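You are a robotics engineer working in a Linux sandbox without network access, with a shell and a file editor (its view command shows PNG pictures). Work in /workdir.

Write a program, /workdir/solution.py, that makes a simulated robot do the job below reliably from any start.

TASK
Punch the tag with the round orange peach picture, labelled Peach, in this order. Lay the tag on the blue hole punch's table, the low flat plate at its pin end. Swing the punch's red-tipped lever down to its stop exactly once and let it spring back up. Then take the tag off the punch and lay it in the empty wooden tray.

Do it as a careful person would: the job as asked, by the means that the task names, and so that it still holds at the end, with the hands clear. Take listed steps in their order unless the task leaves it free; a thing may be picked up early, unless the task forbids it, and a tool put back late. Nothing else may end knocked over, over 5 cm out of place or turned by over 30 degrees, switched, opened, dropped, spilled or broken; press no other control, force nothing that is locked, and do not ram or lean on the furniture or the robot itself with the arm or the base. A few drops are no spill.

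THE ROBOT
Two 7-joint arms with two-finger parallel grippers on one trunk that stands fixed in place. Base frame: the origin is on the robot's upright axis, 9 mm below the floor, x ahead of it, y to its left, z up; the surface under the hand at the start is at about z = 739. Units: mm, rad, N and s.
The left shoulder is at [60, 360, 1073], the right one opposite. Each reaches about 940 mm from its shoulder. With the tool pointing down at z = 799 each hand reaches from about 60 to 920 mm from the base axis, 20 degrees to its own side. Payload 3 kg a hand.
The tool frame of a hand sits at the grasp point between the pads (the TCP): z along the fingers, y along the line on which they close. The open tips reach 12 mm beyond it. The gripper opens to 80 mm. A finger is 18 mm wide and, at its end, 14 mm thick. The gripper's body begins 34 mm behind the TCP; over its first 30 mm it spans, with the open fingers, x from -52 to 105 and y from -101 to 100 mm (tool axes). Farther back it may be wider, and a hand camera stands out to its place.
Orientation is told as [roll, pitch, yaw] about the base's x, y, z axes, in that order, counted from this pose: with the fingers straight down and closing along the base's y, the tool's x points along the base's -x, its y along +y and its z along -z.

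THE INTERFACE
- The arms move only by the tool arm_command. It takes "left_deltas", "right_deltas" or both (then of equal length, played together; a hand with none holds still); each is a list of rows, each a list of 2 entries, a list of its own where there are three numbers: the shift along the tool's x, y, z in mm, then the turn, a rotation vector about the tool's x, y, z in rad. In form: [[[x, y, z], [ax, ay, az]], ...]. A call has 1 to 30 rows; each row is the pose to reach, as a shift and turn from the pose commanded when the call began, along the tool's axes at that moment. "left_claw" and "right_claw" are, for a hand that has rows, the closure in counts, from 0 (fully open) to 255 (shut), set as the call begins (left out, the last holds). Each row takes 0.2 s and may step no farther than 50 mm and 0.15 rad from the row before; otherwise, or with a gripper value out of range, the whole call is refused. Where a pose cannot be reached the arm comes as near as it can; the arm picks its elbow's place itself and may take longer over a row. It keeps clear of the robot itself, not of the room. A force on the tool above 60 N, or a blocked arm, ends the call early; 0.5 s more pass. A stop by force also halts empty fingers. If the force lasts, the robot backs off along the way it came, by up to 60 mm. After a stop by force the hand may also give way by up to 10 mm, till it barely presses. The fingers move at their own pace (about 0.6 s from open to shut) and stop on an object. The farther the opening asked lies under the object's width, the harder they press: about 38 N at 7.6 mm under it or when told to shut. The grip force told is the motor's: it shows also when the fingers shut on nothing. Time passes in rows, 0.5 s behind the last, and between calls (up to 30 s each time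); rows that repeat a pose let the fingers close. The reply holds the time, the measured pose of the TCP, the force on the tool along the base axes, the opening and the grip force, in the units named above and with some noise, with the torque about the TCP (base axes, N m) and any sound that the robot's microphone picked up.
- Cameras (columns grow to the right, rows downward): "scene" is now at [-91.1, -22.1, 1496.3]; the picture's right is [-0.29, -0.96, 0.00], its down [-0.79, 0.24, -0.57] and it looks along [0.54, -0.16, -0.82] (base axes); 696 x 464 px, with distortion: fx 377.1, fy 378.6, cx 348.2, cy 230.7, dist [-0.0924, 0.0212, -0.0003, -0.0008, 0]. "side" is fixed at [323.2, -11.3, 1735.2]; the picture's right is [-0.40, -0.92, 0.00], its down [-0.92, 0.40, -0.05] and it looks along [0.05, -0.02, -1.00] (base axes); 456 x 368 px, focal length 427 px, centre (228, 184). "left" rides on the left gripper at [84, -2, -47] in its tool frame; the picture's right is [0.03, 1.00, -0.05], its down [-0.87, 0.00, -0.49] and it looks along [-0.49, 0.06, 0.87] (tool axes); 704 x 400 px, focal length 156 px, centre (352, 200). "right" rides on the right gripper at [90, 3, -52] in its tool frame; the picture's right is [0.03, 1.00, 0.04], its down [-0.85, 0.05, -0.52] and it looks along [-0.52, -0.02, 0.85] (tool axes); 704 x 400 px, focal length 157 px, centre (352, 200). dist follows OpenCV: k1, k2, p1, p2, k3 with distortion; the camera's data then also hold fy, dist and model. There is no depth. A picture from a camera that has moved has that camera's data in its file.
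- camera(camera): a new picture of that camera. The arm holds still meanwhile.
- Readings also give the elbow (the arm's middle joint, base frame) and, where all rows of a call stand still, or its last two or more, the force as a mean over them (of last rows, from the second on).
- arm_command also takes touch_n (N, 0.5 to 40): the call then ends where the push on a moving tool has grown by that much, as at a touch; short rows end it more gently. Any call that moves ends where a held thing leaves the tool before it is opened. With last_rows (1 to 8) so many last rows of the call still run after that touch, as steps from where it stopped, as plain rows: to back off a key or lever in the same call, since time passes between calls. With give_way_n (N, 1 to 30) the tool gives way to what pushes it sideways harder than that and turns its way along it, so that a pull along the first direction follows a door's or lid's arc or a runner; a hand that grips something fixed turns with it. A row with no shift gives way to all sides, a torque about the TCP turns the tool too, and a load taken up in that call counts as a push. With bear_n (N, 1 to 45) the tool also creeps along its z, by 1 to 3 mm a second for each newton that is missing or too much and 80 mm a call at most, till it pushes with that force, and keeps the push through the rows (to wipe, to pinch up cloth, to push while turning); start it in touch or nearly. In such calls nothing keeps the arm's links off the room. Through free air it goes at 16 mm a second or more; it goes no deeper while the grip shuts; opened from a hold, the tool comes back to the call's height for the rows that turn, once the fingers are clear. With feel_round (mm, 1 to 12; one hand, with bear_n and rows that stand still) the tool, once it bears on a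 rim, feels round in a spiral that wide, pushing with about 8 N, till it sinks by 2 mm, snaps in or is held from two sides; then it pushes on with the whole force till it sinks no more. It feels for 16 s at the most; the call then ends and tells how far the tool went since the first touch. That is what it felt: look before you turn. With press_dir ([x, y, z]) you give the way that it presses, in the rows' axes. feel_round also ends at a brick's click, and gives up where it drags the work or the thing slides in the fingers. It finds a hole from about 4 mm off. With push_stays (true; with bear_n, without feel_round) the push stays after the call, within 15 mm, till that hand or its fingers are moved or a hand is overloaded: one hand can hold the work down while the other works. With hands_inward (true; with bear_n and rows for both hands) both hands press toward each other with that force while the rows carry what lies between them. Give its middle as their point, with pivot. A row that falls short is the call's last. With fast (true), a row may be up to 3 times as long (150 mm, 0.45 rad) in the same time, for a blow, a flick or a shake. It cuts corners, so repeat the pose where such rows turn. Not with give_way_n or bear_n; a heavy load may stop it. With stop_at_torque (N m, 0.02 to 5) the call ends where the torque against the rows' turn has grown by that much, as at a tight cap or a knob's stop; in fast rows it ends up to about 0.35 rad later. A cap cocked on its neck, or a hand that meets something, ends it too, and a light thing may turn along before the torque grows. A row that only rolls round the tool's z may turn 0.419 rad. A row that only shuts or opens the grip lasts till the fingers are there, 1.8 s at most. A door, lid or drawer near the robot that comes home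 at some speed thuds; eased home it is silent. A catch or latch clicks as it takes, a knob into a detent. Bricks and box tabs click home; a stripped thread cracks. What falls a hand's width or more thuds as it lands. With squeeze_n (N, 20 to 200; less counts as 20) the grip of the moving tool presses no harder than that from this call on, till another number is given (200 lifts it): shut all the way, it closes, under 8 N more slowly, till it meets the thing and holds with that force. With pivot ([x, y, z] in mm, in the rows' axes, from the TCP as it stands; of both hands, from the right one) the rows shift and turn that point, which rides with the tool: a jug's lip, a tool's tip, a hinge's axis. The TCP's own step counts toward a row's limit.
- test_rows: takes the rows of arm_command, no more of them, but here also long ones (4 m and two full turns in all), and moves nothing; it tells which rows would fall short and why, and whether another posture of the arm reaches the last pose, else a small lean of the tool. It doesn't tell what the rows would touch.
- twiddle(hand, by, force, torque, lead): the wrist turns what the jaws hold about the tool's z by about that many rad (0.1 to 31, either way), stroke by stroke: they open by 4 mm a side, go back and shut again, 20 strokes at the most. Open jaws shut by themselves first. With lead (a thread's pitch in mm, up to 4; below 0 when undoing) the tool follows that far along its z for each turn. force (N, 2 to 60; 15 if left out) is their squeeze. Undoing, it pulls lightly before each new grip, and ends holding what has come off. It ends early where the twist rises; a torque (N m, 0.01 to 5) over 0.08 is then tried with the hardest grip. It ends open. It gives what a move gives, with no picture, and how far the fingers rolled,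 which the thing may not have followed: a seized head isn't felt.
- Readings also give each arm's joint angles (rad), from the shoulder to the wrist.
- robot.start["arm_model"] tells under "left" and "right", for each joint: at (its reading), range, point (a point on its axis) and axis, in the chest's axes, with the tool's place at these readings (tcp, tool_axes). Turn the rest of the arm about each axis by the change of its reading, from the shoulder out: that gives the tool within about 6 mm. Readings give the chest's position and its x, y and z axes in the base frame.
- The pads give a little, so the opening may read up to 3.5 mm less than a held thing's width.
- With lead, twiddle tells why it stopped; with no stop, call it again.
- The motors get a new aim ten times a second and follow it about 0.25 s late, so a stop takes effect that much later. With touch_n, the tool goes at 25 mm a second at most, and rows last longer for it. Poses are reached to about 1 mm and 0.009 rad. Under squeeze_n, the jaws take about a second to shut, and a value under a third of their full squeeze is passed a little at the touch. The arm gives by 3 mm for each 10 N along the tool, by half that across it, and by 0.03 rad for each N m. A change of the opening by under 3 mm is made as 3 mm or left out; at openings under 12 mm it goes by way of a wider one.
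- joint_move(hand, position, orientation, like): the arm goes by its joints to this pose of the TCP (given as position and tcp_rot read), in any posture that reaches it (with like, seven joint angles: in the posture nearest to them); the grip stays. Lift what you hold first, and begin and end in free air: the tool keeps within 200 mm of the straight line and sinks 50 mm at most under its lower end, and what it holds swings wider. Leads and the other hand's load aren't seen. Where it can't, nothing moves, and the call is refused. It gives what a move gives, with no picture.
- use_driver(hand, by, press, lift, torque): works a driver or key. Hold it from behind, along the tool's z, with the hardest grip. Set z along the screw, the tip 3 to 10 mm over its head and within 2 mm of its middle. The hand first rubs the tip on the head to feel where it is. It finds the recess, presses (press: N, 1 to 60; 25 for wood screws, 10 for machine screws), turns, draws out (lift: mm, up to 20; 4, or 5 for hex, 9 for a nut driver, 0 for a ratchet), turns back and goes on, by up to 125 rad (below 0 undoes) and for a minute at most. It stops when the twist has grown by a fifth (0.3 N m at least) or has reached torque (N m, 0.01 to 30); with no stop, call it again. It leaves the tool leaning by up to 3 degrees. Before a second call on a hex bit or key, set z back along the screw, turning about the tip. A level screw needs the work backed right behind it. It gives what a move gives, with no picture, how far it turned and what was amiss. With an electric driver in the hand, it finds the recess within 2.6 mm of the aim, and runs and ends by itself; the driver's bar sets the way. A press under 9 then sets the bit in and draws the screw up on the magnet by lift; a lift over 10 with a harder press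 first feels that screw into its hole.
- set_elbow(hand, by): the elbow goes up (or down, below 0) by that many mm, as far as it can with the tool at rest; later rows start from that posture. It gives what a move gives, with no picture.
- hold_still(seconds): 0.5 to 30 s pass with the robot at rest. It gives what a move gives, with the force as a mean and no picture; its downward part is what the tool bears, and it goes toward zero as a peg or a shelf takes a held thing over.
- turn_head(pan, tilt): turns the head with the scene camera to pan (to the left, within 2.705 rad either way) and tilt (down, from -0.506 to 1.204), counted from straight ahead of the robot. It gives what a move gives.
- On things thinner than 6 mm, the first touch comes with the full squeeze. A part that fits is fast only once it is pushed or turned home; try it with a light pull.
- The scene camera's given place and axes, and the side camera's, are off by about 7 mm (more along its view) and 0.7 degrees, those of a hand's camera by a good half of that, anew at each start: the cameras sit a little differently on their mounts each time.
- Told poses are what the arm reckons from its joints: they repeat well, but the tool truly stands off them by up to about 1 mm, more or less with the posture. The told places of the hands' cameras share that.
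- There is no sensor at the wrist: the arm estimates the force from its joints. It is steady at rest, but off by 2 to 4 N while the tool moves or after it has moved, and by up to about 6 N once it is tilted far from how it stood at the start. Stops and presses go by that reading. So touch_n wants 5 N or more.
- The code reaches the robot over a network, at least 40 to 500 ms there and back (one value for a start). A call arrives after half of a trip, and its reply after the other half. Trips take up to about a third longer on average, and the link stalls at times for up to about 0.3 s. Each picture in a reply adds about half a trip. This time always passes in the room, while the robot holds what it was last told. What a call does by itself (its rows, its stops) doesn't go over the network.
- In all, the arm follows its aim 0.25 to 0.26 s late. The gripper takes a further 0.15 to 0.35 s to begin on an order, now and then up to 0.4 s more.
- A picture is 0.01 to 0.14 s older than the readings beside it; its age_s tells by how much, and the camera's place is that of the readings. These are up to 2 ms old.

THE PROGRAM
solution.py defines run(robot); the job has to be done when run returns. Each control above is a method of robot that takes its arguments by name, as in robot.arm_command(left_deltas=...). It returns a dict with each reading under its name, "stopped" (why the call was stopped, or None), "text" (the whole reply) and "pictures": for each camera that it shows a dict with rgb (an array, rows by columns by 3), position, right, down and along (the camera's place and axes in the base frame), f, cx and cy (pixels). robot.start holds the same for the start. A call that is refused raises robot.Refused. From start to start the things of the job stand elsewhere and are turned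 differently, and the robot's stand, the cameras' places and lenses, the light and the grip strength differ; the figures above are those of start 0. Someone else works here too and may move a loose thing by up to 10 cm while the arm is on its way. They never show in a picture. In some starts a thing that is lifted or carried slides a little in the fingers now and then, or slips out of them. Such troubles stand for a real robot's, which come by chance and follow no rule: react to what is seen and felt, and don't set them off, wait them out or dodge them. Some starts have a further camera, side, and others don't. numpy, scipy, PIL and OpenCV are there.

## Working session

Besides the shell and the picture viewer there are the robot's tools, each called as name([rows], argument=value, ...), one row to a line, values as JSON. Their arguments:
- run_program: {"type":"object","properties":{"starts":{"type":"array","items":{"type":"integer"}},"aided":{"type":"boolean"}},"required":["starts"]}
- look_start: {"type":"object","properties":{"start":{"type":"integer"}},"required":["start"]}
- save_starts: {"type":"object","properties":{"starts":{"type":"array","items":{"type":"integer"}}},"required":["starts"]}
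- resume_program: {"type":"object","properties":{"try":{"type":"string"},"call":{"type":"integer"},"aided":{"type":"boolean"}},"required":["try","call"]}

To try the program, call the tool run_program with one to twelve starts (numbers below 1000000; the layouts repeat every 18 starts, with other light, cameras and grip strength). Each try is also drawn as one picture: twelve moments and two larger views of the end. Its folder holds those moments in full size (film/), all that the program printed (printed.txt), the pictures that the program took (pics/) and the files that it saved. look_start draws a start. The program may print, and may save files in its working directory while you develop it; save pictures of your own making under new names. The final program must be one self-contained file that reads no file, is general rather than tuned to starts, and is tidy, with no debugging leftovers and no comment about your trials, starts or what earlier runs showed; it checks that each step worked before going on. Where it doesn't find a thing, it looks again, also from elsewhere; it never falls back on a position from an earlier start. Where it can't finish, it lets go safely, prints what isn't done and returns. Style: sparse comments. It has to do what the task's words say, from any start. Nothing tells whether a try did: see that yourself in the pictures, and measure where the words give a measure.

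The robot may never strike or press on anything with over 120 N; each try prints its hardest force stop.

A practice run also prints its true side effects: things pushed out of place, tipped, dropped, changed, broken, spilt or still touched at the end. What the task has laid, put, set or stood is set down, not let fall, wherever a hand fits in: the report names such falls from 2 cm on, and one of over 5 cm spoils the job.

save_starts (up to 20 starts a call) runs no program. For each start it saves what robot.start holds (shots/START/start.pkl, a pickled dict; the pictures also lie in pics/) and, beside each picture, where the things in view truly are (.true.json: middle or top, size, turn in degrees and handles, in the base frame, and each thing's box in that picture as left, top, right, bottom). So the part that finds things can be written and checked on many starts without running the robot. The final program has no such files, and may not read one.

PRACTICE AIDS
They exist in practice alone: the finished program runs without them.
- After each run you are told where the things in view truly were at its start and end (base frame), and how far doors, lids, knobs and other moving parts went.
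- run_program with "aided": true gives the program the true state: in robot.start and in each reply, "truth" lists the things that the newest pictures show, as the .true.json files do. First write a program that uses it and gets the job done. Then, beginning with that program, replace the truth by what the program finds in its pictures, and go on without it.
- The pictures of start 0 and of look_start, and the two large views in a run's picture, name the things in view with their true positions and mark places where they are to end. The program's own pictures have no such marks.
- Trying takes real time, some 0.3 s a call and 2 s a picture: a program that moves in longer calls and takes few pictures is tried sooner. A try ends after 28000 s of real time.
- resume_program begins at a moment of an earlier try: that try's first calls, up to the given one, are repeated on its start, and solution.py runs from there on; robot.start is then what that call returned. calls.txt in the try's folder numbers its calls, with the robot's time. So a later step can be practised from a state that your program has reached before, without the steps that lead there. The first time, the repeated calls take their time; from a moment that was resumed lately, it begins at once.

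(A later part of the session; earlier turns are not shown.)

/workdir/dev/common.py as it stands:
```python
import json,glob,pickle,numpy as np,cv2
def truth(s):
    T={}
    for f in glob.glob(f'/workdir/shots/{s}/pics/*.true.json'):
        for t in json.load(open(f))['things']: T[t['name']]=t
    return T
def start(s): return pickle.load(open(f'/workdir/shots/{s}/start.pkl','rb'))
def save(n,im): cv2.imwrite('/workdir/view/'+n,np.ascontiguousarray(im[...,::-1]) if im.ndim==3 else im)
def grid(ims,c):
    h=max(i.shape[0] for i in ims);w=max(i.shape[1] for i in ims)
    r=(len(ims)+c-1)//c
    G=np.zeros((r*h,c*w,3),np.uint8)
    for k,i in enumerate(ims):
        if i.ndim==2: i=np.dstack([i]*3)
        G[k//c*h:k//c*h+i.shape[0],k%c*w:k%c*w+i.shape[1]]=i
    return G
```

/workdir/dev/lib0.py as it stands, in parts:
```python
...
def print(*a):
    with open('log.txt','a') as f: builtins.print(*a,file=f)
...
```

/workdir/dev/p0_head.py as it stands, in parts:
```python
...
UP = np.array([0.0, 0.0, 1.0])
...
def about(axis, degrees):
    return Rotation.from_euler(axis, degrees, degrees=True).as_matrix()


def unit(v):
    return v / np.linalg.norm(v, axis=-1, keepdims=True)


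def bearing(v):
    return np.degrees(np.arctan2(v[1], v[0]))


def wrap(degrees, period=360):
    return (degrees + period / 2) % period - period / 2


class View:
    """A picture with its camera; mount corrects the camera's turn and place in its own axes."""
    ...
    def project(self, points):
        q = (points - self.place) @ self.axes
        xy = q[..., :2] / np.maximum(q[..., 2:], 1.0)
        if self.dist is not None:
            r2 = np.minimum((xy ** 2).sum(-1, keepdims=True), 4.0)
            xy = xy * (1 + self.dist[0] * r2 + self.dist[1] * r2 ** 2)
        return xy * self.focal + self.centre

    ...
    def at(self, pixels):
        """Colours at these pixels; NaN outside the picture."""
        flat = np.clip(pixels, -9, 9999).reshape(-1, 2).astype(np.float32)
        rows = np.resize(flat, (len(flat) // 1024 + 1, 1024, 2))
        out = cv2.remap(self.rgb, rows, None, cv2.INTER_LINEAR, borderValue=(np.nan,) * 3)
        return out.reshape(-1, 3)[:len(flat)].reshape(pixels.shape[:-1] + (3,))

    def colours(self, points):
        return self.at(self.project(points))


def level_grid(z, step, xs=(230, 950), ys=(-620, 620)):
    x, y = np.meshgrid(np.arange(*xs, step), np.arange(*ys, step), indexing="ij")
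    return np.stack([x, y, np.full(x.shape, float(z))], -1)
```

View /workdir/view/a.png

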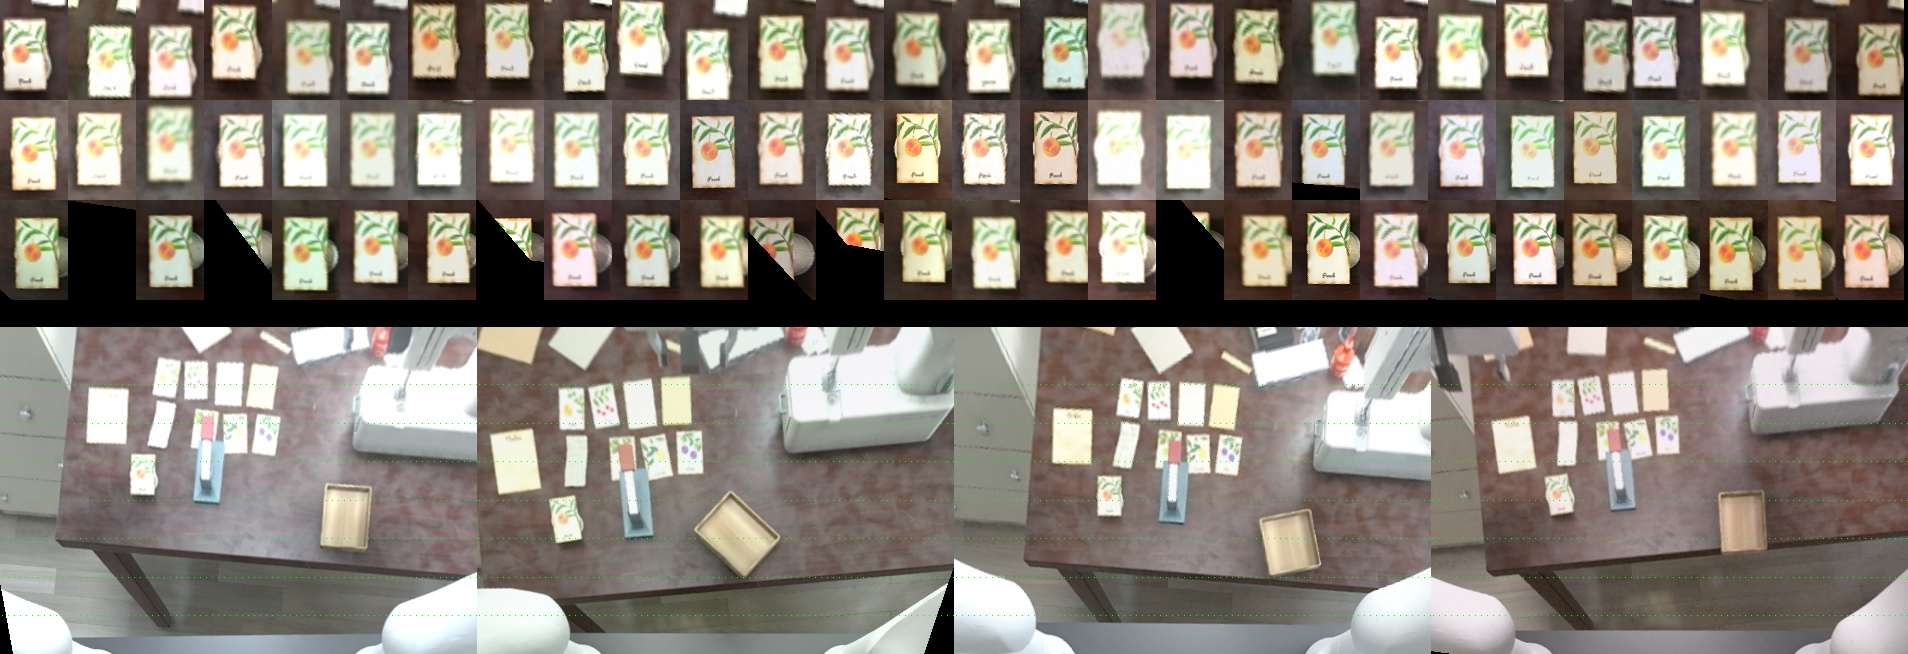

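```bash
cd /workdir/dev; cat > p1_vision.py <<'E'


class Box:
    """Middle of the underside, heading, pitch and roll in degrees, length, width and height."""

    def __init__(self, *numbers):
        self.numbers = np.hstack(numbers).astype(float)
        self.centre, self.size = self.numbers[:3], self.numbers[6:]
        self.heading, self.length, self.width = self.numbers[[3, 6, 7]]
        self.axes = about("ZYX", self.numbers[3:6])

    def point(self, shares):
        return self.centre + (np.asarray(shares) * self.size) @ self.axes.T

    def turned_round(self):
        heading, pitch, roll = self.numbers[3:6]
        return Box(self.centre, wrap(heading + 180), -pitch, -roll, self.size)

    def gap(self, points):
        """Level distance of points from the outline, below 0 inside it."""
        beyond = np.abs((points - self.centre) @ about("z", self.heading))[..., :2] - self.size[:2] / 2
        return np.linalg.norm(np.maximum(beyond, 0), axis=-1) + np.minimum(beyond.max(-1), 0)


TAG_SIZE = np.array([102.0, 60.3, 0.0])
PUNCH_SIZE = np.array([160.5, 68.0, 12.0])
TRAY_HEIGHT, TRAY_FLOOR, TRAY_WALL = 18.0, 4.0, 6.0

# Places on the punch: along its plate from the middle, across, and above the desk.
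HEAD_FRONT = np.array([-54.0, 0.0, 12.0])
PIN = np.array([-31.0, 0.0, 12.0])
BACK_STOP = np.array([-14.7, 0.0, 12.0])
PIVOT = np.array([-46.0, 0.0, 46.7])
HANDLE = np.array([60.0, 0.0, 79.5])
RED_TIP = np.array([70.0, 0.0, 81.0])
LEVER_SWING = 21.0


def on_punch(punch, place):
    return punch.centre + punch.axes @ place * punch.length / PUNCH_SIZE[0]


def paper(rgb):
    return rgb[..., 0] / 255


def blue(rgb):
    return (rgb[..., 1] + rgb[..., 2] - 2 * rgb[..., 0]) / (rgb.sum(-1) + 60)


def red(rgb):
    return (rgb[..., 0] - rgb[..., 1]) / 255


def wood(rgb):
    return (0.4 * rgb[..., 0] + 0.6 * rgb[..., 1] - 0.8 * rgb[..., 2]) / (rgb[..., 1] + 60)


def outline(along, across):
    """Shares of a box's size round its outline, with the outward direction and side of each."""
    rows = [(s / 2, v, 0, s, 0, 0, n) for n, s in enumerate((-1, 1)) for v in across]
    rows += [(u, s / 2, 0, 0, s, 0, 2 + n) for n, s in enumerate((-1, 1)) for u in along]
    rows = np.array(rows, float)
    return rows[:, :3], rows[:, 3:6], rows[:, 6].astype(int)


class Kind:
    def __init__(self, field, along):
        self.field = field
        self.shares, self.outward, self.side = outline(along, np.linspace(-0.42, 0.42, len(along)))


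# The middle of the tag's long sides is left out: its support shows there.
TAG = Kind(paper, np.r_[np.linspace(-0.47, -0.27, 8), np.linspace(0.27, 0.47, 8)])
PUNCH = Kind(blue, np.linspace(-0.46, 0.46, 24))
TRAY = Kind(wood, np.linspace(-0.42, 0.42, 20))


class Edges:
    """Where a view shows the silhouette of a box, sought within reach mm of the guess."""

    def __init__(self, view, box, kind, reach):
        self.view, self.side = view, kind.side
        outward = kind.outward @ box.axes.T
        self.shares = kind.shares.copy()
        self.shares[:, 2] = ((view.place - box.point(kind.shares)) * outward).sum(1) < 0
        points = box.point(self.shares)
        pixels = view.project(points)
        tangent = unit(view.project(points + np.cross(box.axes[:, 2], outward)) - pixels + 1e-9)
        normal = tangent[:, ::-1] * [1, -1]
        per_mm = ((view.project(points + outward) - pixels) * normal).sum(1)
        self.normal = normal * np.sign(per_mm)[:, None]
        span = np.clip(np.abs(per_mm) * reach, 2.5, 18)[:, None]
        steps = np.arange(-span.max() - 2, span.max() + 2, 0.2)
        line = pixels[:, None] + steps[:, None] * self.normal[:, None]
        profile = kind.field(sum(view.at(line + s * tangent[:, None]) for s in (-1, 0, 1)) / 3)
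        fall = np.nan_to_num(-ndimage.gaussian_filter1d(profile, 4, order=1))
        peaks = fall * (fall == ndimage.maximum_filter1d(fall, 5)) * np.maximum(1 - 0.6 * (steps / span) ** 2, 0)
        self.pixels = pixels + steps[peaks.argmax(1), None] * self.normal
        self.seen = peaks.max(1) > max(0.2 * np.percentile(peaks.max(1), 75), 0.003)

    def misses(self, box):
        return ((self.view.project(box.point(self.shares)) - self.pixels) * self.normal).sum(1) * self.seen

    def support(self, box, tolerance=1.2):
        """Share of each side that lies on an edge in the picture."""
        good = self.seen & (np.abs(self.misses(box)) < tolerance)
        return np.array([good[self.side == n].mean() for n in range(4)])


def softened(misses):
    return np.sign(misses) * np.sqrt(np.log1p((misses / 0.6) ** 2))


def fit(views, guess, kind, spread, reaches=(8, 4, 2)):
    """Fits a box to its edges; spread tells how unsure each of its numbers is, 0 for fixed."""
    spread = np.array(spread, float)
    box, change = guess, np.zeros(9)
    for reach in reaches:
        edges = [Edges(view, box, kind, reach) for view in views]

        def residuals(x):
            trial = Box(guess.numbers + x * spread)
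            return np.hstack([softened(e.misses(trial) * 2 / reach) for e in edges] + [x])

        change = least_squares(residuals, change, max_nfev=30).x
        box = Box(guess.numbers + change * spread)
    box.edges = edges
    box.support = np.mean([e.support(box) for e in edges], 0)
    return box


def best_outline(view, kind, centres, headings, sizes, margin):
    """Index and contrast of the level rectangle whose four sides stand out best."""
    shares, outward = kind.shares[1::2], kind.outward[1::2]
    turns = about("z", np.reshape(headings, (-1, 1)))
    inner, outer = (kind.field(view.colours(centres[:, None] + np.einsum(
        "nij,nmj->nmi", turns, shares * sizes[:, None] + m * outward))) for m in (-margin, margin))
    sides = np.nan_to_num(inner - outer).reshape(len(centres), 4, -1).mean(2)
    contrast = (sides.mean(1) + sides.min(1)) / 2
    return contrast.argmax(), contrast.max()


def blobs(image, grid, small, large, count):
    image = np.nan_to_num(image, nan=float(np.nanmedian(image)))
    response = cv2.GaussianBlur(image, None, small) - cv2.GaussianBlur(image, None, large)
    peaks = (response == ndimage.maximum_filter(response, int(2 * large))) & (response > 0.012)
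    return grid[peaks][np.argsort(-response[peaks])[:count]]


def combinations(*choices):
    return [a.ravel() for a in np.meshgrid(*choices)]


def desk_height(views, low, high):
    """The level at which the views agree best about the pattern on the desk."""
    def agreement(z):
        maps = []
        for view in views:
            grey = np.sqrt(view.colours(level_grid(z, 6)).mean(-1))
            known = np.isfinite(grey).astype(np.float32)
            grey = np.nan_to_num(grey)
            local = cv2.GaussianBlur(grey, None, 6) / (cv2.GaussianBlur(known, None, 6) + 1e-6)
            maps.append(cv2.GaussianBlur((grey - local) * known, None, 1.2))
        return sum((a * b).sum() / np.sqrt((a * a).sum() * (b * b).sum() + 1e-6)
                   for n, a in enumerate(maps) for b in maps[:n])

    return max(np.arange(low, high, 5.0), key=agreement)


def peach_likeness(view, tag):
    """How orange the fruit in the tag's middle is against its paper; 0 for other pictures."""
    u, v = combinations(np.linspace(-0.42, 0.42, 36), np.linspace(-0.38, 0.38, 20))
    rgb = view.colours(tag.point(np.c_[u, v, 0 * u]))
    if np.isnan(rgb).any():
        return 0.0
    white = np.median(rgb[rgb.min(1) >= np.percentile(rgb.min(1), 60)], 0)
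    r, g, b = (rgb / (white + 1)).T
    middle = np.flatnonzero(np.abs(u) < 0.16)
    fruit = middle[np.argsort((g - r)[middle])[-55:]]
    leaves = np.mean((g > r + 0.03) & (g > b + 0.06))
    r, g, b = r[fruit].mean(), g[fruit].mean(), b[fruit].mean()
    orange = r > 0.75 and 0.1 < (g - b) / max(r - b, 0.01) < 0.8
    return float(r - g) if orange and leaves > 0.03 and white.max() > 70 else 0.0


def find_tag(view, z):
    grid = level_grid(z, 2.5)
    heading, scale, across, along = combinations(np.arange(0, 180, 5), (0.92, 1.0, 1.08, 1.16),
                                                 (-11, -7, 7, 11), (-5, 0, 5))
    found = []
    for fruit in blobs(red(view.colours(grid)), grid, 2.5, 7, 12):
        offsets = np.einsum("nij,nj->ni", about("z", heading[:, None]), np.c_[along, across, 0 * along])
        sizes = scale[:, None] * TAG_SIZE
        n, contrast = best_outline(view, TAG, fruit + offsets, heading, sizes, 4)
        if contrast < 0.06:
            continue
        tag = fit([view], Box(fruit + offsets[n], heading[n], 0, 0, sizes[n]), TAG, (9, 9, 0, 9, 0, 0, 9, 6, 0))
        likeness = peach_likeness(view, tag)
        if likeness > 0.09 and tag.support.mean() > 0.45 and 1.35 < tag.length / tag.width < 2.05:
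            found.append((likeness * tag.support.mean(), tag))
    return max(found, key=lambda f: f[0])[1] if found else None


def red_tip_shows(view, punch):
    spots = [on_punch(punch, RED_TIP + (u, v, u / 4)) for u in (-12, 0, 12) for v in (-7, 0, 7)]
    rgb = np.nan_to_num(view.colours(np.array(spots)))
    return np.mean(rgb[:, 0] - rgb[:, 1] > 0.2 * rgb[:, 0] + 12)


def find_punch(view, desk):
    grid = level_grid(desk + PUNCH_SIZE[2], 5)
    shifts = np.arange(-36, 37, 6)
    heading, dx, dy = combinations(np.arange(0, 180, 5), shifts, shifts)
    sizes = np.tile(1.03 * PUNCH_SIZE, (len(heading), 1))
    for middle in blobs(blue(view.colours(grid)), grid, 7, 18, 3):
        centres = middle + np.c_[dx, dy, 0 * dx] - 4 * UP
        n, _ = best_outline(view, PUNCH, centres, heading, sizes, 8)
        punch = fit([view], Box(centres[n, :2], desk, heading[n], 0, 0, sizes[n]), PUNCH,
                    (12, 12, 0, 9, 0, 0, 12, 5, 0), (12, 6, 3))
        punch = max(punch, fit([view], punch.turned_round(), PUNCH, np.zeros(9), (3,)),
                    key=lambda p: red_tip_shows(view, p))
        if red_tip_shows(view, punch) > 0.3 and punch.support.mean() > 0.5 and 2 < punch.length / punch.width < 2.75:
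            return punch
    return None


def find_tray(view, desk):
    step = 3
    grid = level_grid(desk + TRAY_HEIGHT / 2, step)
    rgb = np.nan_to_num(view.colours(grid))
    field = cv2.GaussianBlur(wood(rgb), None, 1)
    found = []
    for level in np.arange(0.12, 0.42, 0.02):
        mask = cv2.morphologyEx(ndimage.binary_fill_holes(field > level).astype(np.uint8), cv2.MORPH_OPEN,
                                cv2.getStructuringElement(cv2.MORPH_ELLIPSE, (11, 11)))
        labels, count = ndimage.label(mask)
        for n in range(1, count + 1):
            cells = labels == n
            middle, (a, b), heading = cv2.minAreaRect(grid[cells][:, :2].astype(np.float32))
            if a < b:
                a, b, heading = b, a, heading + 90
            if 125 < a < 215 and 100 < b < 175 and cells.sum() * step ** 2 > 0.88 * a * b:
                mean = rgb[cells].mean(0)
                tan = (mean[0] - mean[2]) / mean[0] - 0.3 * mean[2] / 255
                found.append((tan, Box(middle, desk, heading, 0, 0, a, b, TRAY_HEIGHT)))
    for _, guess in sorted(found, key=lambda f: -f[0])[:3]:
        tray = fit([view], guess, TRAY, (10, 10, 0, 6, 0, 0, 12, 12, 0), (10, 5, 3))
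        if tray.support.mean() > 0.5:
            return tray
    return None
E
cat > t2.py <<'E'
from common import *
import time,sys
exec(open('p0_head.py').read()+open('p1_vision.py').read())
def tb(t):
    c=np.array(t['peach tag']['own_corners']);z=t['wooden tag tray']['foot_top_z'][0]
    d=(c[2]+c[3]-c[0]-c[1])/2
    tag=Box(c.mean(0),bearing(d),0,0,np.linalg.norm(d),np.linalg.norm(c[0]+c[3]-c[1]-c[2])/2,0)
    p=t["tag punch's table"];k=p['size'][1]/103;h=p['yaw']+90
    pu=Box((p['top']+about('z',h)@[66.3*k,0,0])[:2],z,h,0,0,PUNCH_SIZE*k)
    r=t['wooden tag tray'];tr=Box(r['centre'][:2],z,r['yaw'],0,0,r['size'])
    return tag,pu,tr,z
def err(a,b,per=180):
    if a is None: return '   -   '
    return '%3.0f/%3.0f'%(np.linalg.norm((a.centre-b.centre)[:2]),wrap(a.heading-b.heading,per))
if __name__=='__main__':
  for s in eval(sys.argv[1]):
    t=truth(s%18);d=start(s);tag,pu,tr,z=tb(t);t0=time.time()
    V=[View(d['pictures'][k]) for k in('scene','left','right')]
    hz=min(d['left_position'][2],d['right_position'][2])
    zz=desk_height(V,hz-450,hz-170)
    print('%2d dz%4.0f'%(s,zz-z),'tag',*[err(find_tag(v,zz+20),tag) for v in V],'| pu',*[err(find_punch(v,zz),pu,360) for v in V],'| tr',*[err(find_tray(v,zz),tr) for v in V],'%.0fs'%(time.time()-t0),flush=True)
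E
export OMP_NUM_THREADS=1 OPENBLAS_NUM_THREADS=1; (python3 t2.py "range(0,29)" > o1.txt 2>&1 &  python3 t2.py "range(29,58)" > o2.txt 2>&1; wait); cat o1.txt o2.txt | tr -s ' ' | sed 's,/ ,/,g'
```

```text
 0 dz -5 tag - - - | pu 22/1 5/0 7/1 | tr 14/0 - 7/-0 2s
 1 dz -2 tag - - - | pu 14/1 3/0 3/2 | tr 5/0 8/1 10/1 2s
 2 dz 6 tag - - - | pu 14/1 5/-1 6/0 | tr 9/1 8/-1 1/-0 2s
 3 dz 4 tag - - - | pu 5/0 5/-0 4/1 | tr 6/-0 7/0 10/0 2s
 4 dz 4 tag - - - | pu 12/1 2/-0 8/1 | tr 18/1 - 633/-67 2s
 5 dz -1 tag - - - | pu 16/0 5/1 1/1 | tr 19/-0 - 10/-0 2s
 6 dz 1 tag - - - | pu 10/0 2/1 0/1 | tr 9/-1 - 2/-1 2s
 7 dz 5 tag - - - | pu 15/1 4/0 - | tr 10/1 - 7/-0 2s
 8 dz -6 tag - - - | pu 20/1 - 4/1 | tr 28/1 661/36 7/-0 2s
 9 dz 12 tag - - - | pu 5/-0 - 13/1 | tr 5/-0 5/-0 453/-57 2s
10 dz -6 tag - - - | pu 11/1 2/0 - | tr 25/0 6/1 - 2s
11 dz -3 tag - - - | pu 6/-0 11/-0 6/1 | tr 7/-1 635/-13 623/-13 2s
12 dz 2 tag - - - | pu 11/-1 - 7/-0 | tr 12/-0 586/14 17/-0 2s
13 dz 3 tag - - - | pu 8/-0 - 8/1 | tr 20/-1 - 6/-0 2s
14 dz 2 tag - - - | pu 7/1 2/0 4/0 | tr 13/1 3/1 3/0 2s
15 dz 4 tag - - - | pu 17/-0 2/-1 4/-0 | tr 9/-0 11/0 6/-0 2s
16 dz 9 tag - - - | pu 35/-1 3/-1 7/0 | tr 35/0 - - 2s
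17 dz 3 tag - - - | pu 15/0 4/0 4/1 | tr 32/-1 - 3/-0 2s
18 dz 4 tag - - - | pu 15/1 8/0 8/1 | tr 18/-0 - 5/-0 2s
19 dz -4 tag - - - | pu 17/0 1/1 - | tr 16/-0 15/0 - 2s
20 dz 5 tag - - - | pu 17/-0 6/-0 8/1 | tr 7/-0 19/-1 11/0 2s
21 dz 3 tag - - - | pu 7/-0 7/0 5/-0 | tr 3/-1 - 749/27 2s
22 dz -3 tag - - - | pu 8/0 3/1 8/1 | tr 6/0 - 9/0 2s
23 dz -2 tag - - - | pu 14/1 2/-0 3/1 | tr 4/0 11/-1 4/-1 2s
24 dz -4 tag - - - | pu 17/0 2/1 2/1 | tr 13/-1 - 5/-1 2s
25 dz 9 tag - - - | pu 10/0 2/-0 8/1 | tr 23/0 - - 2s
26 dz 7 tag - - - | pu 13/1 - 4/1 | tr 11/-0 9/0 2/-0 2s
27 dz 10 tag - - - | pu 11/-1 - - | tr 11/-1 13/-0 458/-59 2s
28 dz -5 tag - - - | pu 20/1 7/1 4/0 | tr 4/1 623/-47 7/1 2s
29 dz 10 tag - - - | pu 13/0 4/-0 6/1 | tr 9/-1 624/-13 - 2s
30 dz -8 tag - - - | pu 5/-1 12/-3 14/1 | tr 11/-0 15/0 44/90 2s
31 dz -6 tag - - - | pu 6/-0 4/0 6/1 | tr 13/-0 - 6/-1 2s
32 dz -10 tag - - - | pu 4/1 6/-0 1/1 | tr 20/1 11/0 4/1 2s
33 dz -10 tag - - - | pu 16/-1 11/-1 - | tr 19/-1 634/-61 12/-1 2s
34 dz -2 tag - - - | pu 18/-1 - - | tr 25/1 - 11/0 3s
35 dz 5 tag - - - | pu 13/0 11/1 2/1 | tr 17/-1 - - 2s
36 dz 8 tag - - - | pu 3/-0 8/-1 13/0 | tr 7/-1 - 8/-0 2s
37 dz -0 tag - - - | pu 23/2 4/0 3/1 | tr 36/1 - 4/0 2s
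38 dz 2 tag - - - | pu 5/-1 - 3/1 | tr 3/-1 - 11/-0 2s
39 dz -4 tag - - - | pu 1/-1 - - | tr 6/-1 - 8/0 2s
40 dz 3 tag - - - | pu 16/1 5/1 11/1 | tr 23/1 - 6/1 2s
41 dz 4 tag - - - | pu 17/1 6/0 2/1 | tr 18/-0 - 6/0 2s
42 dz -1 tag - - - | pu 18/1 7/1 4/0 | tr 19/-0 - 4/-0 2s
43 dz 5 tag - - - | pu 17/0 2/-0 7/1 | tr 16/1 732/-43 6/-0 2s
44 dz 1 tag - - - | pu 12/-1 5/0 6/0 | tr 16/-1 - 9/0 2s
45 dz 2 tag - - - | pu 19/-0 1/0 4/0 | tr 20/-0 - 3/0 2s
46 dz -8 tag - - - | pu 9/-0 9/-0 7/1 | tr 23/-0 - 21/0 2s
47 dz -4 tag - - - | pu 18/0 9/0 5/1 | tr 16/-1 - 24/90 2s
48 dz 1 tag - - - | pu 23/-1 4/-0 8/1 | tr 30/-0 5/-0 37/-90 2s
49 dz -4 tag - - - | pu 6/0 - 5/1 | tr 19/-0 795/-53 12/-0 2s
50 dz 3 tag - - - | pu 11/0 3/0 7/0 | tr 14/0 12/0 9/0 2s
51 dz -6 tag - - - | pu 21/0 8/-1 9/-0 | tr 31/1 22/-0 9/-0 2s
52 dz 2 tag - - - | pu 17/-1 1/-1 13/-0 | tr 11/0 - - 2s
53 dz 11 tag - - - | pu 3/-0 3/-0 3/2 | tr 5/-0 - - 2s
54 dz 1 tag - - - | pu 25/-0 8/1 5/1 | tr 25/-0 - 13/0 2s
55 dz 3 tag - - - | pu 15/1 6/0 5/2 | tr 16/1 - 8/0 2s
56 dz 7 tag - - - | pu 8/-0 5/-0 9/1 | tr 21/-0 3/-0 8/-0 2s
57 dz 7 tag - - - | pu 14/-0 5/1 - | tr 12/-0 600/-39 754/28 2s
```

```bash
cd /workdir/dev && ls -la && cat p0_head.py && cat p1_vision.py
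```

```text
total 88
drwxr-xr-x 2 agent agent  4096 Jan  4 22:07 .
drwxr-xr-x 8 agent agent  4096 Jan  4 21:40 ..
-rw-r--r-- 1 agent agent   674 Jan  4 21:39 common.py
-rw-r--r-- 1 agent agent   514 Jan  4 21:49 crop.py
-rw-r--r-- 1 agent agent  1088 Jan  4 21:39 e1.py
-rw-r--r-- 1 agent agent   792 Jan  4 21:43 e2.py
-rw-r--r-- 1 agent agent   959 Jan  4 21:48 e3.py
-rw-r--r-- 1 agent agent   818 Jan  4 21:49 e4.py
-rw-r--r-- 1 agent agent  1549 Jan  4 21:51 e5.py
-rw-r--r-- 1 agent agent  3744 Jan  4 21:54 e6.py
-rw-r--r-- 1 agent agent  2419 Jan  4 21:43 ik.py
-rw-r--r-- 1 agent agent  3034 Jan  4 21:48 lib0.py
-rw-r--r-- 1 agent agent  2871 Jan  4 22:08 o1.txt
-rw-r--r-- 1 agent agent  2871 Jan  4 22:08 o2.txt
-rw-r--r-- 1 agent agent  2684 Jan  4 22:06 p0_head.py
-rw-r--r-- 1 agent agent 11177 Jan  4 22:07 p1_vision.py
-rw-r--r-- 1 agent agent   415 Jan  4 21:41 pics.py
-rw-r--r-- 1 agent agent   806 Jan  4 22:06 t1.py
-rw-r--r-- 1 agent agent  1195 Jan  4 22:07 t2.py
"""Punch the peach tag and lay it in the wooden tray."""
import cv2
import numpy as np
from scipy import ndimage
from scipy.optimize import least_squares
from scipy.spatial.transform import Rotation

UP = np.array([0.0, 0.0, 1.0])
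DOWN = np.diag([-1.0, 1.0, -1.0])


def about(axis, degrees):
    return Rotation.from_euler(axis, degrees, degrees=True).as_matrix()


def unit(v):
    return v / np.linalg.norm(v, axis=-1, keepdims=True)


def bearing(v):
    return np.degrees(np.arctan2(v[1], v[0]))


def wrap(degrees, period=360):
    return (degrees + period / 2) % period - period / 2


class View:
    """A picture with its camera; mount corrects the camera's turn and place in its own axes."""

    def __init__(self, picture, mount=np.zeros(6)):
        self.rgb = np.asarray(picture["rgb"], np.float32)
        self.told_axes = np.array([picture[k] for k in ("right", "down", "along")], float).T
        self.told_place = np.array(picture["position"], float)
        self.focal = np.array([picture["f"], picture.get("fy", picture["f"])])
        self.centre = np.array([picture["cx"], picture["cy"]]) - 0.5
        self.dist = picture.get("dist")
        self.remount(mount)

    def remount(self, mount):
        self.axes = self.told_axes @ Rotation.from_rotvec(mount[:3]).as_matrix()
        self.place = self.told_place + self.told_axes @ mount[3:]

    def project(self, points):
        q = (points - self.place) @ self.axes
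        xy = q[..., :2] / np.maximum(q[..., 2:], 1.0)
        if self.dist is not None:
            r2 = np.minimum((xy ** 2).sum(-1, keepdims=True), 4.0)
            xy = xy * (1 + self.dist[0] * r2 + self.dist[1] * r2 ** 2)
        return xy * self.focal + self.centre

    def ray(self, pixels):
        xy = (pixels - self.centre) / self.focal
        return np.concatenate([xy, np.ones_like(xy[..., :1])], -1) @ self.axes.T

    def on_level(self, pixels, z):
        ray = self.ray(pixels)
        return self.place + ray * (z - self.place[2]) / ray[..., 2:]

    def at(self, pixels):
        """Colours at these pixels; NaN outside the picture."""
        flat = np.clip(pixels, -9, 9999).reshape(-1, 2).astype(np.float32)
        rows = np.resize(flat, (len(flat) // 1024 + 1, 1024, 2))
        out = cv2.remap(self.rgb, rows, None, cv2.INTER_LINEAR, borderValue=(np.nan,) * 3)
        return out.reshape(-1, 3)[:len(flat)].reshape(pixels.shape[:-1] + (3,))

    def colours(self, points):
        return self.at(self.project(points))


def level_grid(z, step, xs=(230, 950), ys=(-620, 620)):
    x, y = np.meshgrid(np.arange(*xs, step), np.arange(*ys, step), indexing="ij")
    return np.stack([x, y, np.full(x.shape, float(z))], -1)


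class Box:
    """Middle of the underside, heading, pitch and roll in degrees, length, width and height."""

    def __init__(self, *numbers):
        self.numbers = np.hstack(numbers).astype(float)
        self.centre, self.size = self.numbers[:3], self.numbers[6:]
        self.heading, self.length, self.width = self.numbers[[3, 6, 7]]
        self.axes = about("ZYX", self.numbers[3:6])

    def point(self, shares):
        return self.centre + (np.asarray(shares) * self.size) @ self.axes.T

    def turned_round(self):
        heading, pitch, roll = self.numbers[3:6]
        return Box(self.centre, wrap(heading + 180), -pitch, -roll, self.size)

    def gap(self, points):
        """Level distance of points from the outline, below 0 inside it."""
        beyond = np.abs((points - self.centre) @ about("z", self.heading))[..., :2] - self.size[:2] / 2
        return np.linalg.norm(np.maximum(beyond, 0), axis=-1) + np.minimum(beyond.max(-1), 0)


TAG_SIZE = np.array([102.0, 60.3, 0.0])
PUNCH_SIZE = np.array([160.5, 68.0, 12.0])
TRAY_HEIGHT, TRAY_FLOOR, TRAY_WALL = 18.0, 4.0, 6.0

# Places on the punch: along its plate from the middle, across, and above the desk.
HEAD_FRONT = np.array([-54.0, 0.0, 12.0])
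PIN = np.array([-31.0, 0.0, 12.0])
BACK_STOP = np.array([-14.7, 0.0, 12.0])
PIVOT = np.array([-46.0, 0.0, 46.7])
HANDLE = np.array([60.0, 0.0, 79.5])
RED_TIP = np.array([70.0, 0.0, 81.0])
LEVER_SWING = 21.0


def on_punch(punch, place):
    return punch.centre + punch.axes @ place * punch.length / PUNCH_SIZE[0]


def paper(rgb):
    return rgb[..., 0] / 255


def blue(rgb):
    return (rgb[..., 1] + rgb[..., 2] - 2 * rgb[..., 0]) / (rgb.sum(-1) + 60)


def red(rgb):
    return (rgb[..., 0] - rgb[..., 1]) / 255


def wood(rgb):
    return (0.4 * rgb[..., 0] + 0.6 * rgb[..., 1] - 0.8 * rgb[..., 2]) / (rgb[..., 1] + 60)


def outline(along, across):
    """Shares of a box's size round its outline, with the outward direction and side of each."""
    rows = [(s / 2, v, 0, s, 0, 0, n) for n, s in enumerate((-1, 1)) for v in across]
    rows += [(u, s / 2, 0, 0, s, 0, 2 + n) for n, s in enumerate((-1, 1)) for u in along]
    rows = np.array(rows, float)
    return rows[:, :3], rows[:, 3:6], rows[:, 6].astype(int)


class Kind:
    def __init__(self, field, along):
        self.field = field
        self.shares, self.outward, self.side = outline(along, np.linspace(-0.42, 0.42, len(along)))


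# The middle of the tag's long sides is left out: its support shows there.
TAG = Kind(paper, np.r_[np.linspace(-0.47, -0.27, 8), np.linspace(0.27, 0.47, 8)])
PUNCH = Kind(blue, np.linspace(-0.46, 0.46, 24))
TRAY = Kind(wood, np.linspace(-0.42, 0.42, 20))


class Edges:
    """Where a view shows the silhouette of a box, sought within reach mm of the guess."""

    def __init__(self, view, box, kind, reach):
        self.view, self.side = view, kind.side
        outward = kind.outward @ box.axes.T
        self.shares = kind.shares.copy()
        self.shares[:, 2] = ((view.place - box.point(kind.shares)) * outward).sum(1) < 0
        points = box.point(self.shares)
        pixels = view.project(points)
        tangent = unit(view.project(points + np.cross(box.axes[:, 2], outward)) - pixels + 1e-9)
        normal = tangent[:, ::-1] * [1, -1]
        per_mm = ((view.project(points + outward) - pixels) * normal).sum(1)
        self.normal = normal * np.sign(per_mm)[:, None]
        span = np.clip(np.abs(per_mm) * reach, 2.5, 18)[:, None]
        steps = np.arange(-span.max() - 2, span.max() + 2, 0.2)
        line = pixels[:, None] + steps[:, None] * self.normal[:, None]
        profile = kind.field(sum(view.at(line + s * tangent[:, None]) for s in (-1, 0, 1)) / 3)
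        fall = np.nan_to_num(-ndimage.gaussian_filter1d(profile, 4, order=1))
        peaks = fall * (fall == ndimage.maximum_filter1d(fall, 5)) * np.maximum(1 - 0.6 * (steps / span) ** 2, 0)
        self.pixels = pixels + steps[peaks.argmax(1), None] * self.normal
        self.seen = peaks.max(1) > max(0.2 * np.percentile(peaks.max(1), 75), 0.003)

    def misses(self, box):
        return ((self.view.project(box.point(self.shares)) - self.pixels) * self.normal).sum(1) * self.seen

    def support(self, box, tolerance=1.2):
        """Share of each side that lies on an edge in the picture."""
        good = self.seen & (np.abs(self.misses(box)) < tolerance)
        return np.array([good[self.side == n].mean() for n in range(4)])


def softened(misses):
    return np.sign(misses) * np.sqrt(np.log1p((misses / 0.6) ** 2))


def fit(views, guess, kind, spread, reaches=(8, 4, 2)):
    """Fits a box to its edges; spread tells how unsure each of its numbers is, 0 for fixed."""
    spread = np.array(spread, float)
    box, change = guess, np.zeros(9)
    for reach in reaches:
        edges = [Edges(view, box, kind, reach) for view in views]

        def residuals(x):
            trial = Box(guess.numbers + x * spread)
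            return np.hstack([softened(e.misses(trial) * 2 / reach) for e in edges] + [x])

        change = least_squares(residuals, change, max_nfev=30).x
        box = Box(guess.numbers + change * spread)
    box.edges = edges
    box.support = np.mean([e.support(box) for e in edges], 0)
    return box


def best_outline(view, kind, centres, headings, sizes, margin):
    """Index and contrast of the level rectangle whose four sides stand out best."""
    shares, outward = kind.shares[1::2], kind.outward[1::2]
    turns = about("z", np.reshape(headings, (-1, 1)))
    inner, outer = (kind.field(view.colours(centres[:, None] + np.einsum(
        "nij,nmj->nmi", turns, shares * sizes[:, None] + m * outward))) for m in (-margin, margin))
    sides = np.nan_to_num(inner - outer).reshape(len(centres), 4, -1).mean(2)
    contrast = (sides.mean(1) + sides.min(1)) / 2
    return contrast.argmax(), contrast.max()


def blobs(image, grid, small, large, count):
    image = np.nan_to_num(image, nan=float(np.nanmedian(image)))
    response = cv2.GaussianBlur(image, None, small) - cv2.GaussianBlur(image, None, large)
    peaks = (response == ndimage.maximum_filter(response, int(2 * large))) & (response > 0.012)
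    return grid[peaks][np.argsort(-response[peaks])[:count]]


def combinations(*choices):
    return [a.ravel() for a in np.meshgrid(*choices)]


def desk_height(views, low, high):
    """The level at which the views agree best about the pattern on the desk."""
    def agreement(z):
        maps = []
        for view in views:
            grey = np.sqrt(view.colours(level_grid(z, 6)).mean(-1))
            known = np.isfinite(grey).astype(np.float32)
            grey = np.nan_to_num(grey)
            local = cv2.GaussianBlur(grey, None, 6) / (cv2.GaussianBlur(known, None, 6) + 1e-6)
            maps.append(cv2.GaussianBlur((grey - local) * known, None, 1.2))
        return sum((a * b).sum() / np.sqrt((a * a).sum() * (b * b).sum() + 1e-6)
                   for n, a in enumerate(maps) for b in maps[:n])

    return max(np.arange(low, high, 5.0), key=agreement)


def peach_likeness(view, tag):
    """How orange the fruit in the tag's middle is against its paper; 0 for other pictures."""
    u, v = combinations(np.linspace(-0.42, 0.42, 36), np.linspace(-0.38, 0.38, 20))
    rgb = view.colours(tag.point(np.c_[u, v, 0 * u]))
    if np.isnan(rgb).any():
        return 0.0
    white = np.median(rgb[rgb.min(1) >= np.percentile(rgb.min(1), 60)], 0)
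    r, g, b = (rgb / (white + 1)).T
    middle = np.flatnonzero(np.abs(u) < 0.16)
    fruit = middle[np.argsort((g - r)[middle])[-55:]]
    leaves = np.mean((g > r + 0.03) & (g > b + 0.06))
    r, g, b = r[fruit].mean(), g[fruit].mean(), b[fruit].mean()
    orange = r > 0.75 and 0.1 < (g - b) / max(r - b, 0.01) < 0.8
    return float(r - g) if orange and leaves > 0.03 and white.max() > 70 else 0.0


def find_tag(view, z):
    grid = level_grid(z, 2.5)
    heading, scale, across, along = combinations(np.arange(0, 180, 5), (0.92, 1.0, 1.08, 1.16),
                                                 (-11, -7, 7, 11), (-5, 0, 5))
    found = []
    for fruit in blobs(red(view.colours(grid)), grid, 2.5, 7, 12):
        offsets = np.einsum("nij,nj->ni", about("z", heading[:, None]), np.c_[along, across, 0 * along])
        sizes = scale[:, None] * TAG_SIZE
        n, contrast = best_outline(view, TAG, fruit + offsets, heading, sizes, 4)
        if contrast < 0.06:
            continue
        tag = fit([view], Box(fruit + offsets[n], heading[n], 0, 0, sizes[n]), TAG, (9, 9, 0, 9, 0, 0, 9, 6, 0))
        likeness = peach_likeness(view, tag)
        if likeness > 0.09 and tag.support.mean() > 0.45 and 1.35 < tag.length / tag.width < 2.05:
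            found.append((likeness * tag.support.mean(), tag))
    return max(found, key=lambda f: f[0])[1] if found else None


def red_tip_shows(view, punch):
    spots = [on_punch(punch, RED_TIP + (u, v, u / 4)) for u in (-12, 0, 12) for v in (-7, 0, 7)]
    rgb = np.nan_to_num(view.colours(np.array(spots)))
    return np.mean(rgb[:, 0] - rgb[:, 1] > 0.2 * rgb[:, 0] + 12)


def find_punch(view, desk):
    grid = level_grid(desk + PUNCH_SIZE[2], 5)
    shifts = np.arange(-36, 37, 6)
    heading, dx, dy = combinations(np.arange(0, 180, 5), shifts, shifts)
    sizes = np.tile(1.03 * PUNCH_SIZE, (len(heading), 1))
    for middle in blobs(blue(view.colours(grid)), grid, 7, 18, 3):
        centres = middle + np.c_[dx, dy, 0 * dx] - 4 * UP
        n, _ = best_outline(view, PUNCH, centres, heading, sizes, 8)
        punch = fit([view], Box(centres[n, :2], desk, heading[n], 0, 0, sizes[n]), PUNCH,
                    (12, 12, 0, 9, 0, 0, 12, 5, 0), (12, 6, 3))
        punch = max(punch, fit([view], punch.turned_round(), PUNCH, np.zeros(9), (3,)),
                    key=lambda p: red_tip_shows(view, p))
        if red_tip_shows(view, punch) > 0.3 and punch.support.mean() > 0.5 and 2 < punch.length / punch.width < 2.75:
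            return punch
    return None


def find_tray(view, desk):
    step = 3
    grid = level_grid(desk + TRAY_HEIGHT / 2, step)
    rgb = np.nan_to_num(view.colours(grid))
    field = cv2.GaussianBlur(wood(rgb), None, 1)
    found = []
    for level in np.arange(0.12, 0.42, 0.02):
        mask = cv2.morphologyEx(ndimage.binary_fill_holes(field > level).astype(np.uint8), cv2.MORPH_OPEN,
                                cv2.getStructuringElement(cv2.MORPH_ELLIPSE, (11, 11)))
        labels, count = ndimage.label(mask)
        for n in range(1, count + 1):
            cells = labels == n
            middle, (a, b), heading = cv2.minAreaRect(grid[cells][:, :2].astype(np.float32))
            if a < b:
                a, b, heading = b, a, heading + 90
            if 125 < a < 215 and 100 < b < 175 and cells.sum() * step ** 2 > 0.88 * a * b:
                mean = rgb[cells].mean(0)
                tan = (mean[0] - mean[2]) / mean[0] - 0.3 * mean[2] / 255
                found.append((tan, Box(middle, desk, heading, 0, 0, a, b, TRAY_HEIGHT)))
    for _, guess in sorted(found, key=lambda f: -f[0])[:3]:
        tray = fit([view], guess, TRAY, (10, 10, 0, 6, 0, 0, 12, 12, 0), (10, 5, 3))
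        if tray.support.mean() > 0.5:
            return tray
    return None
```

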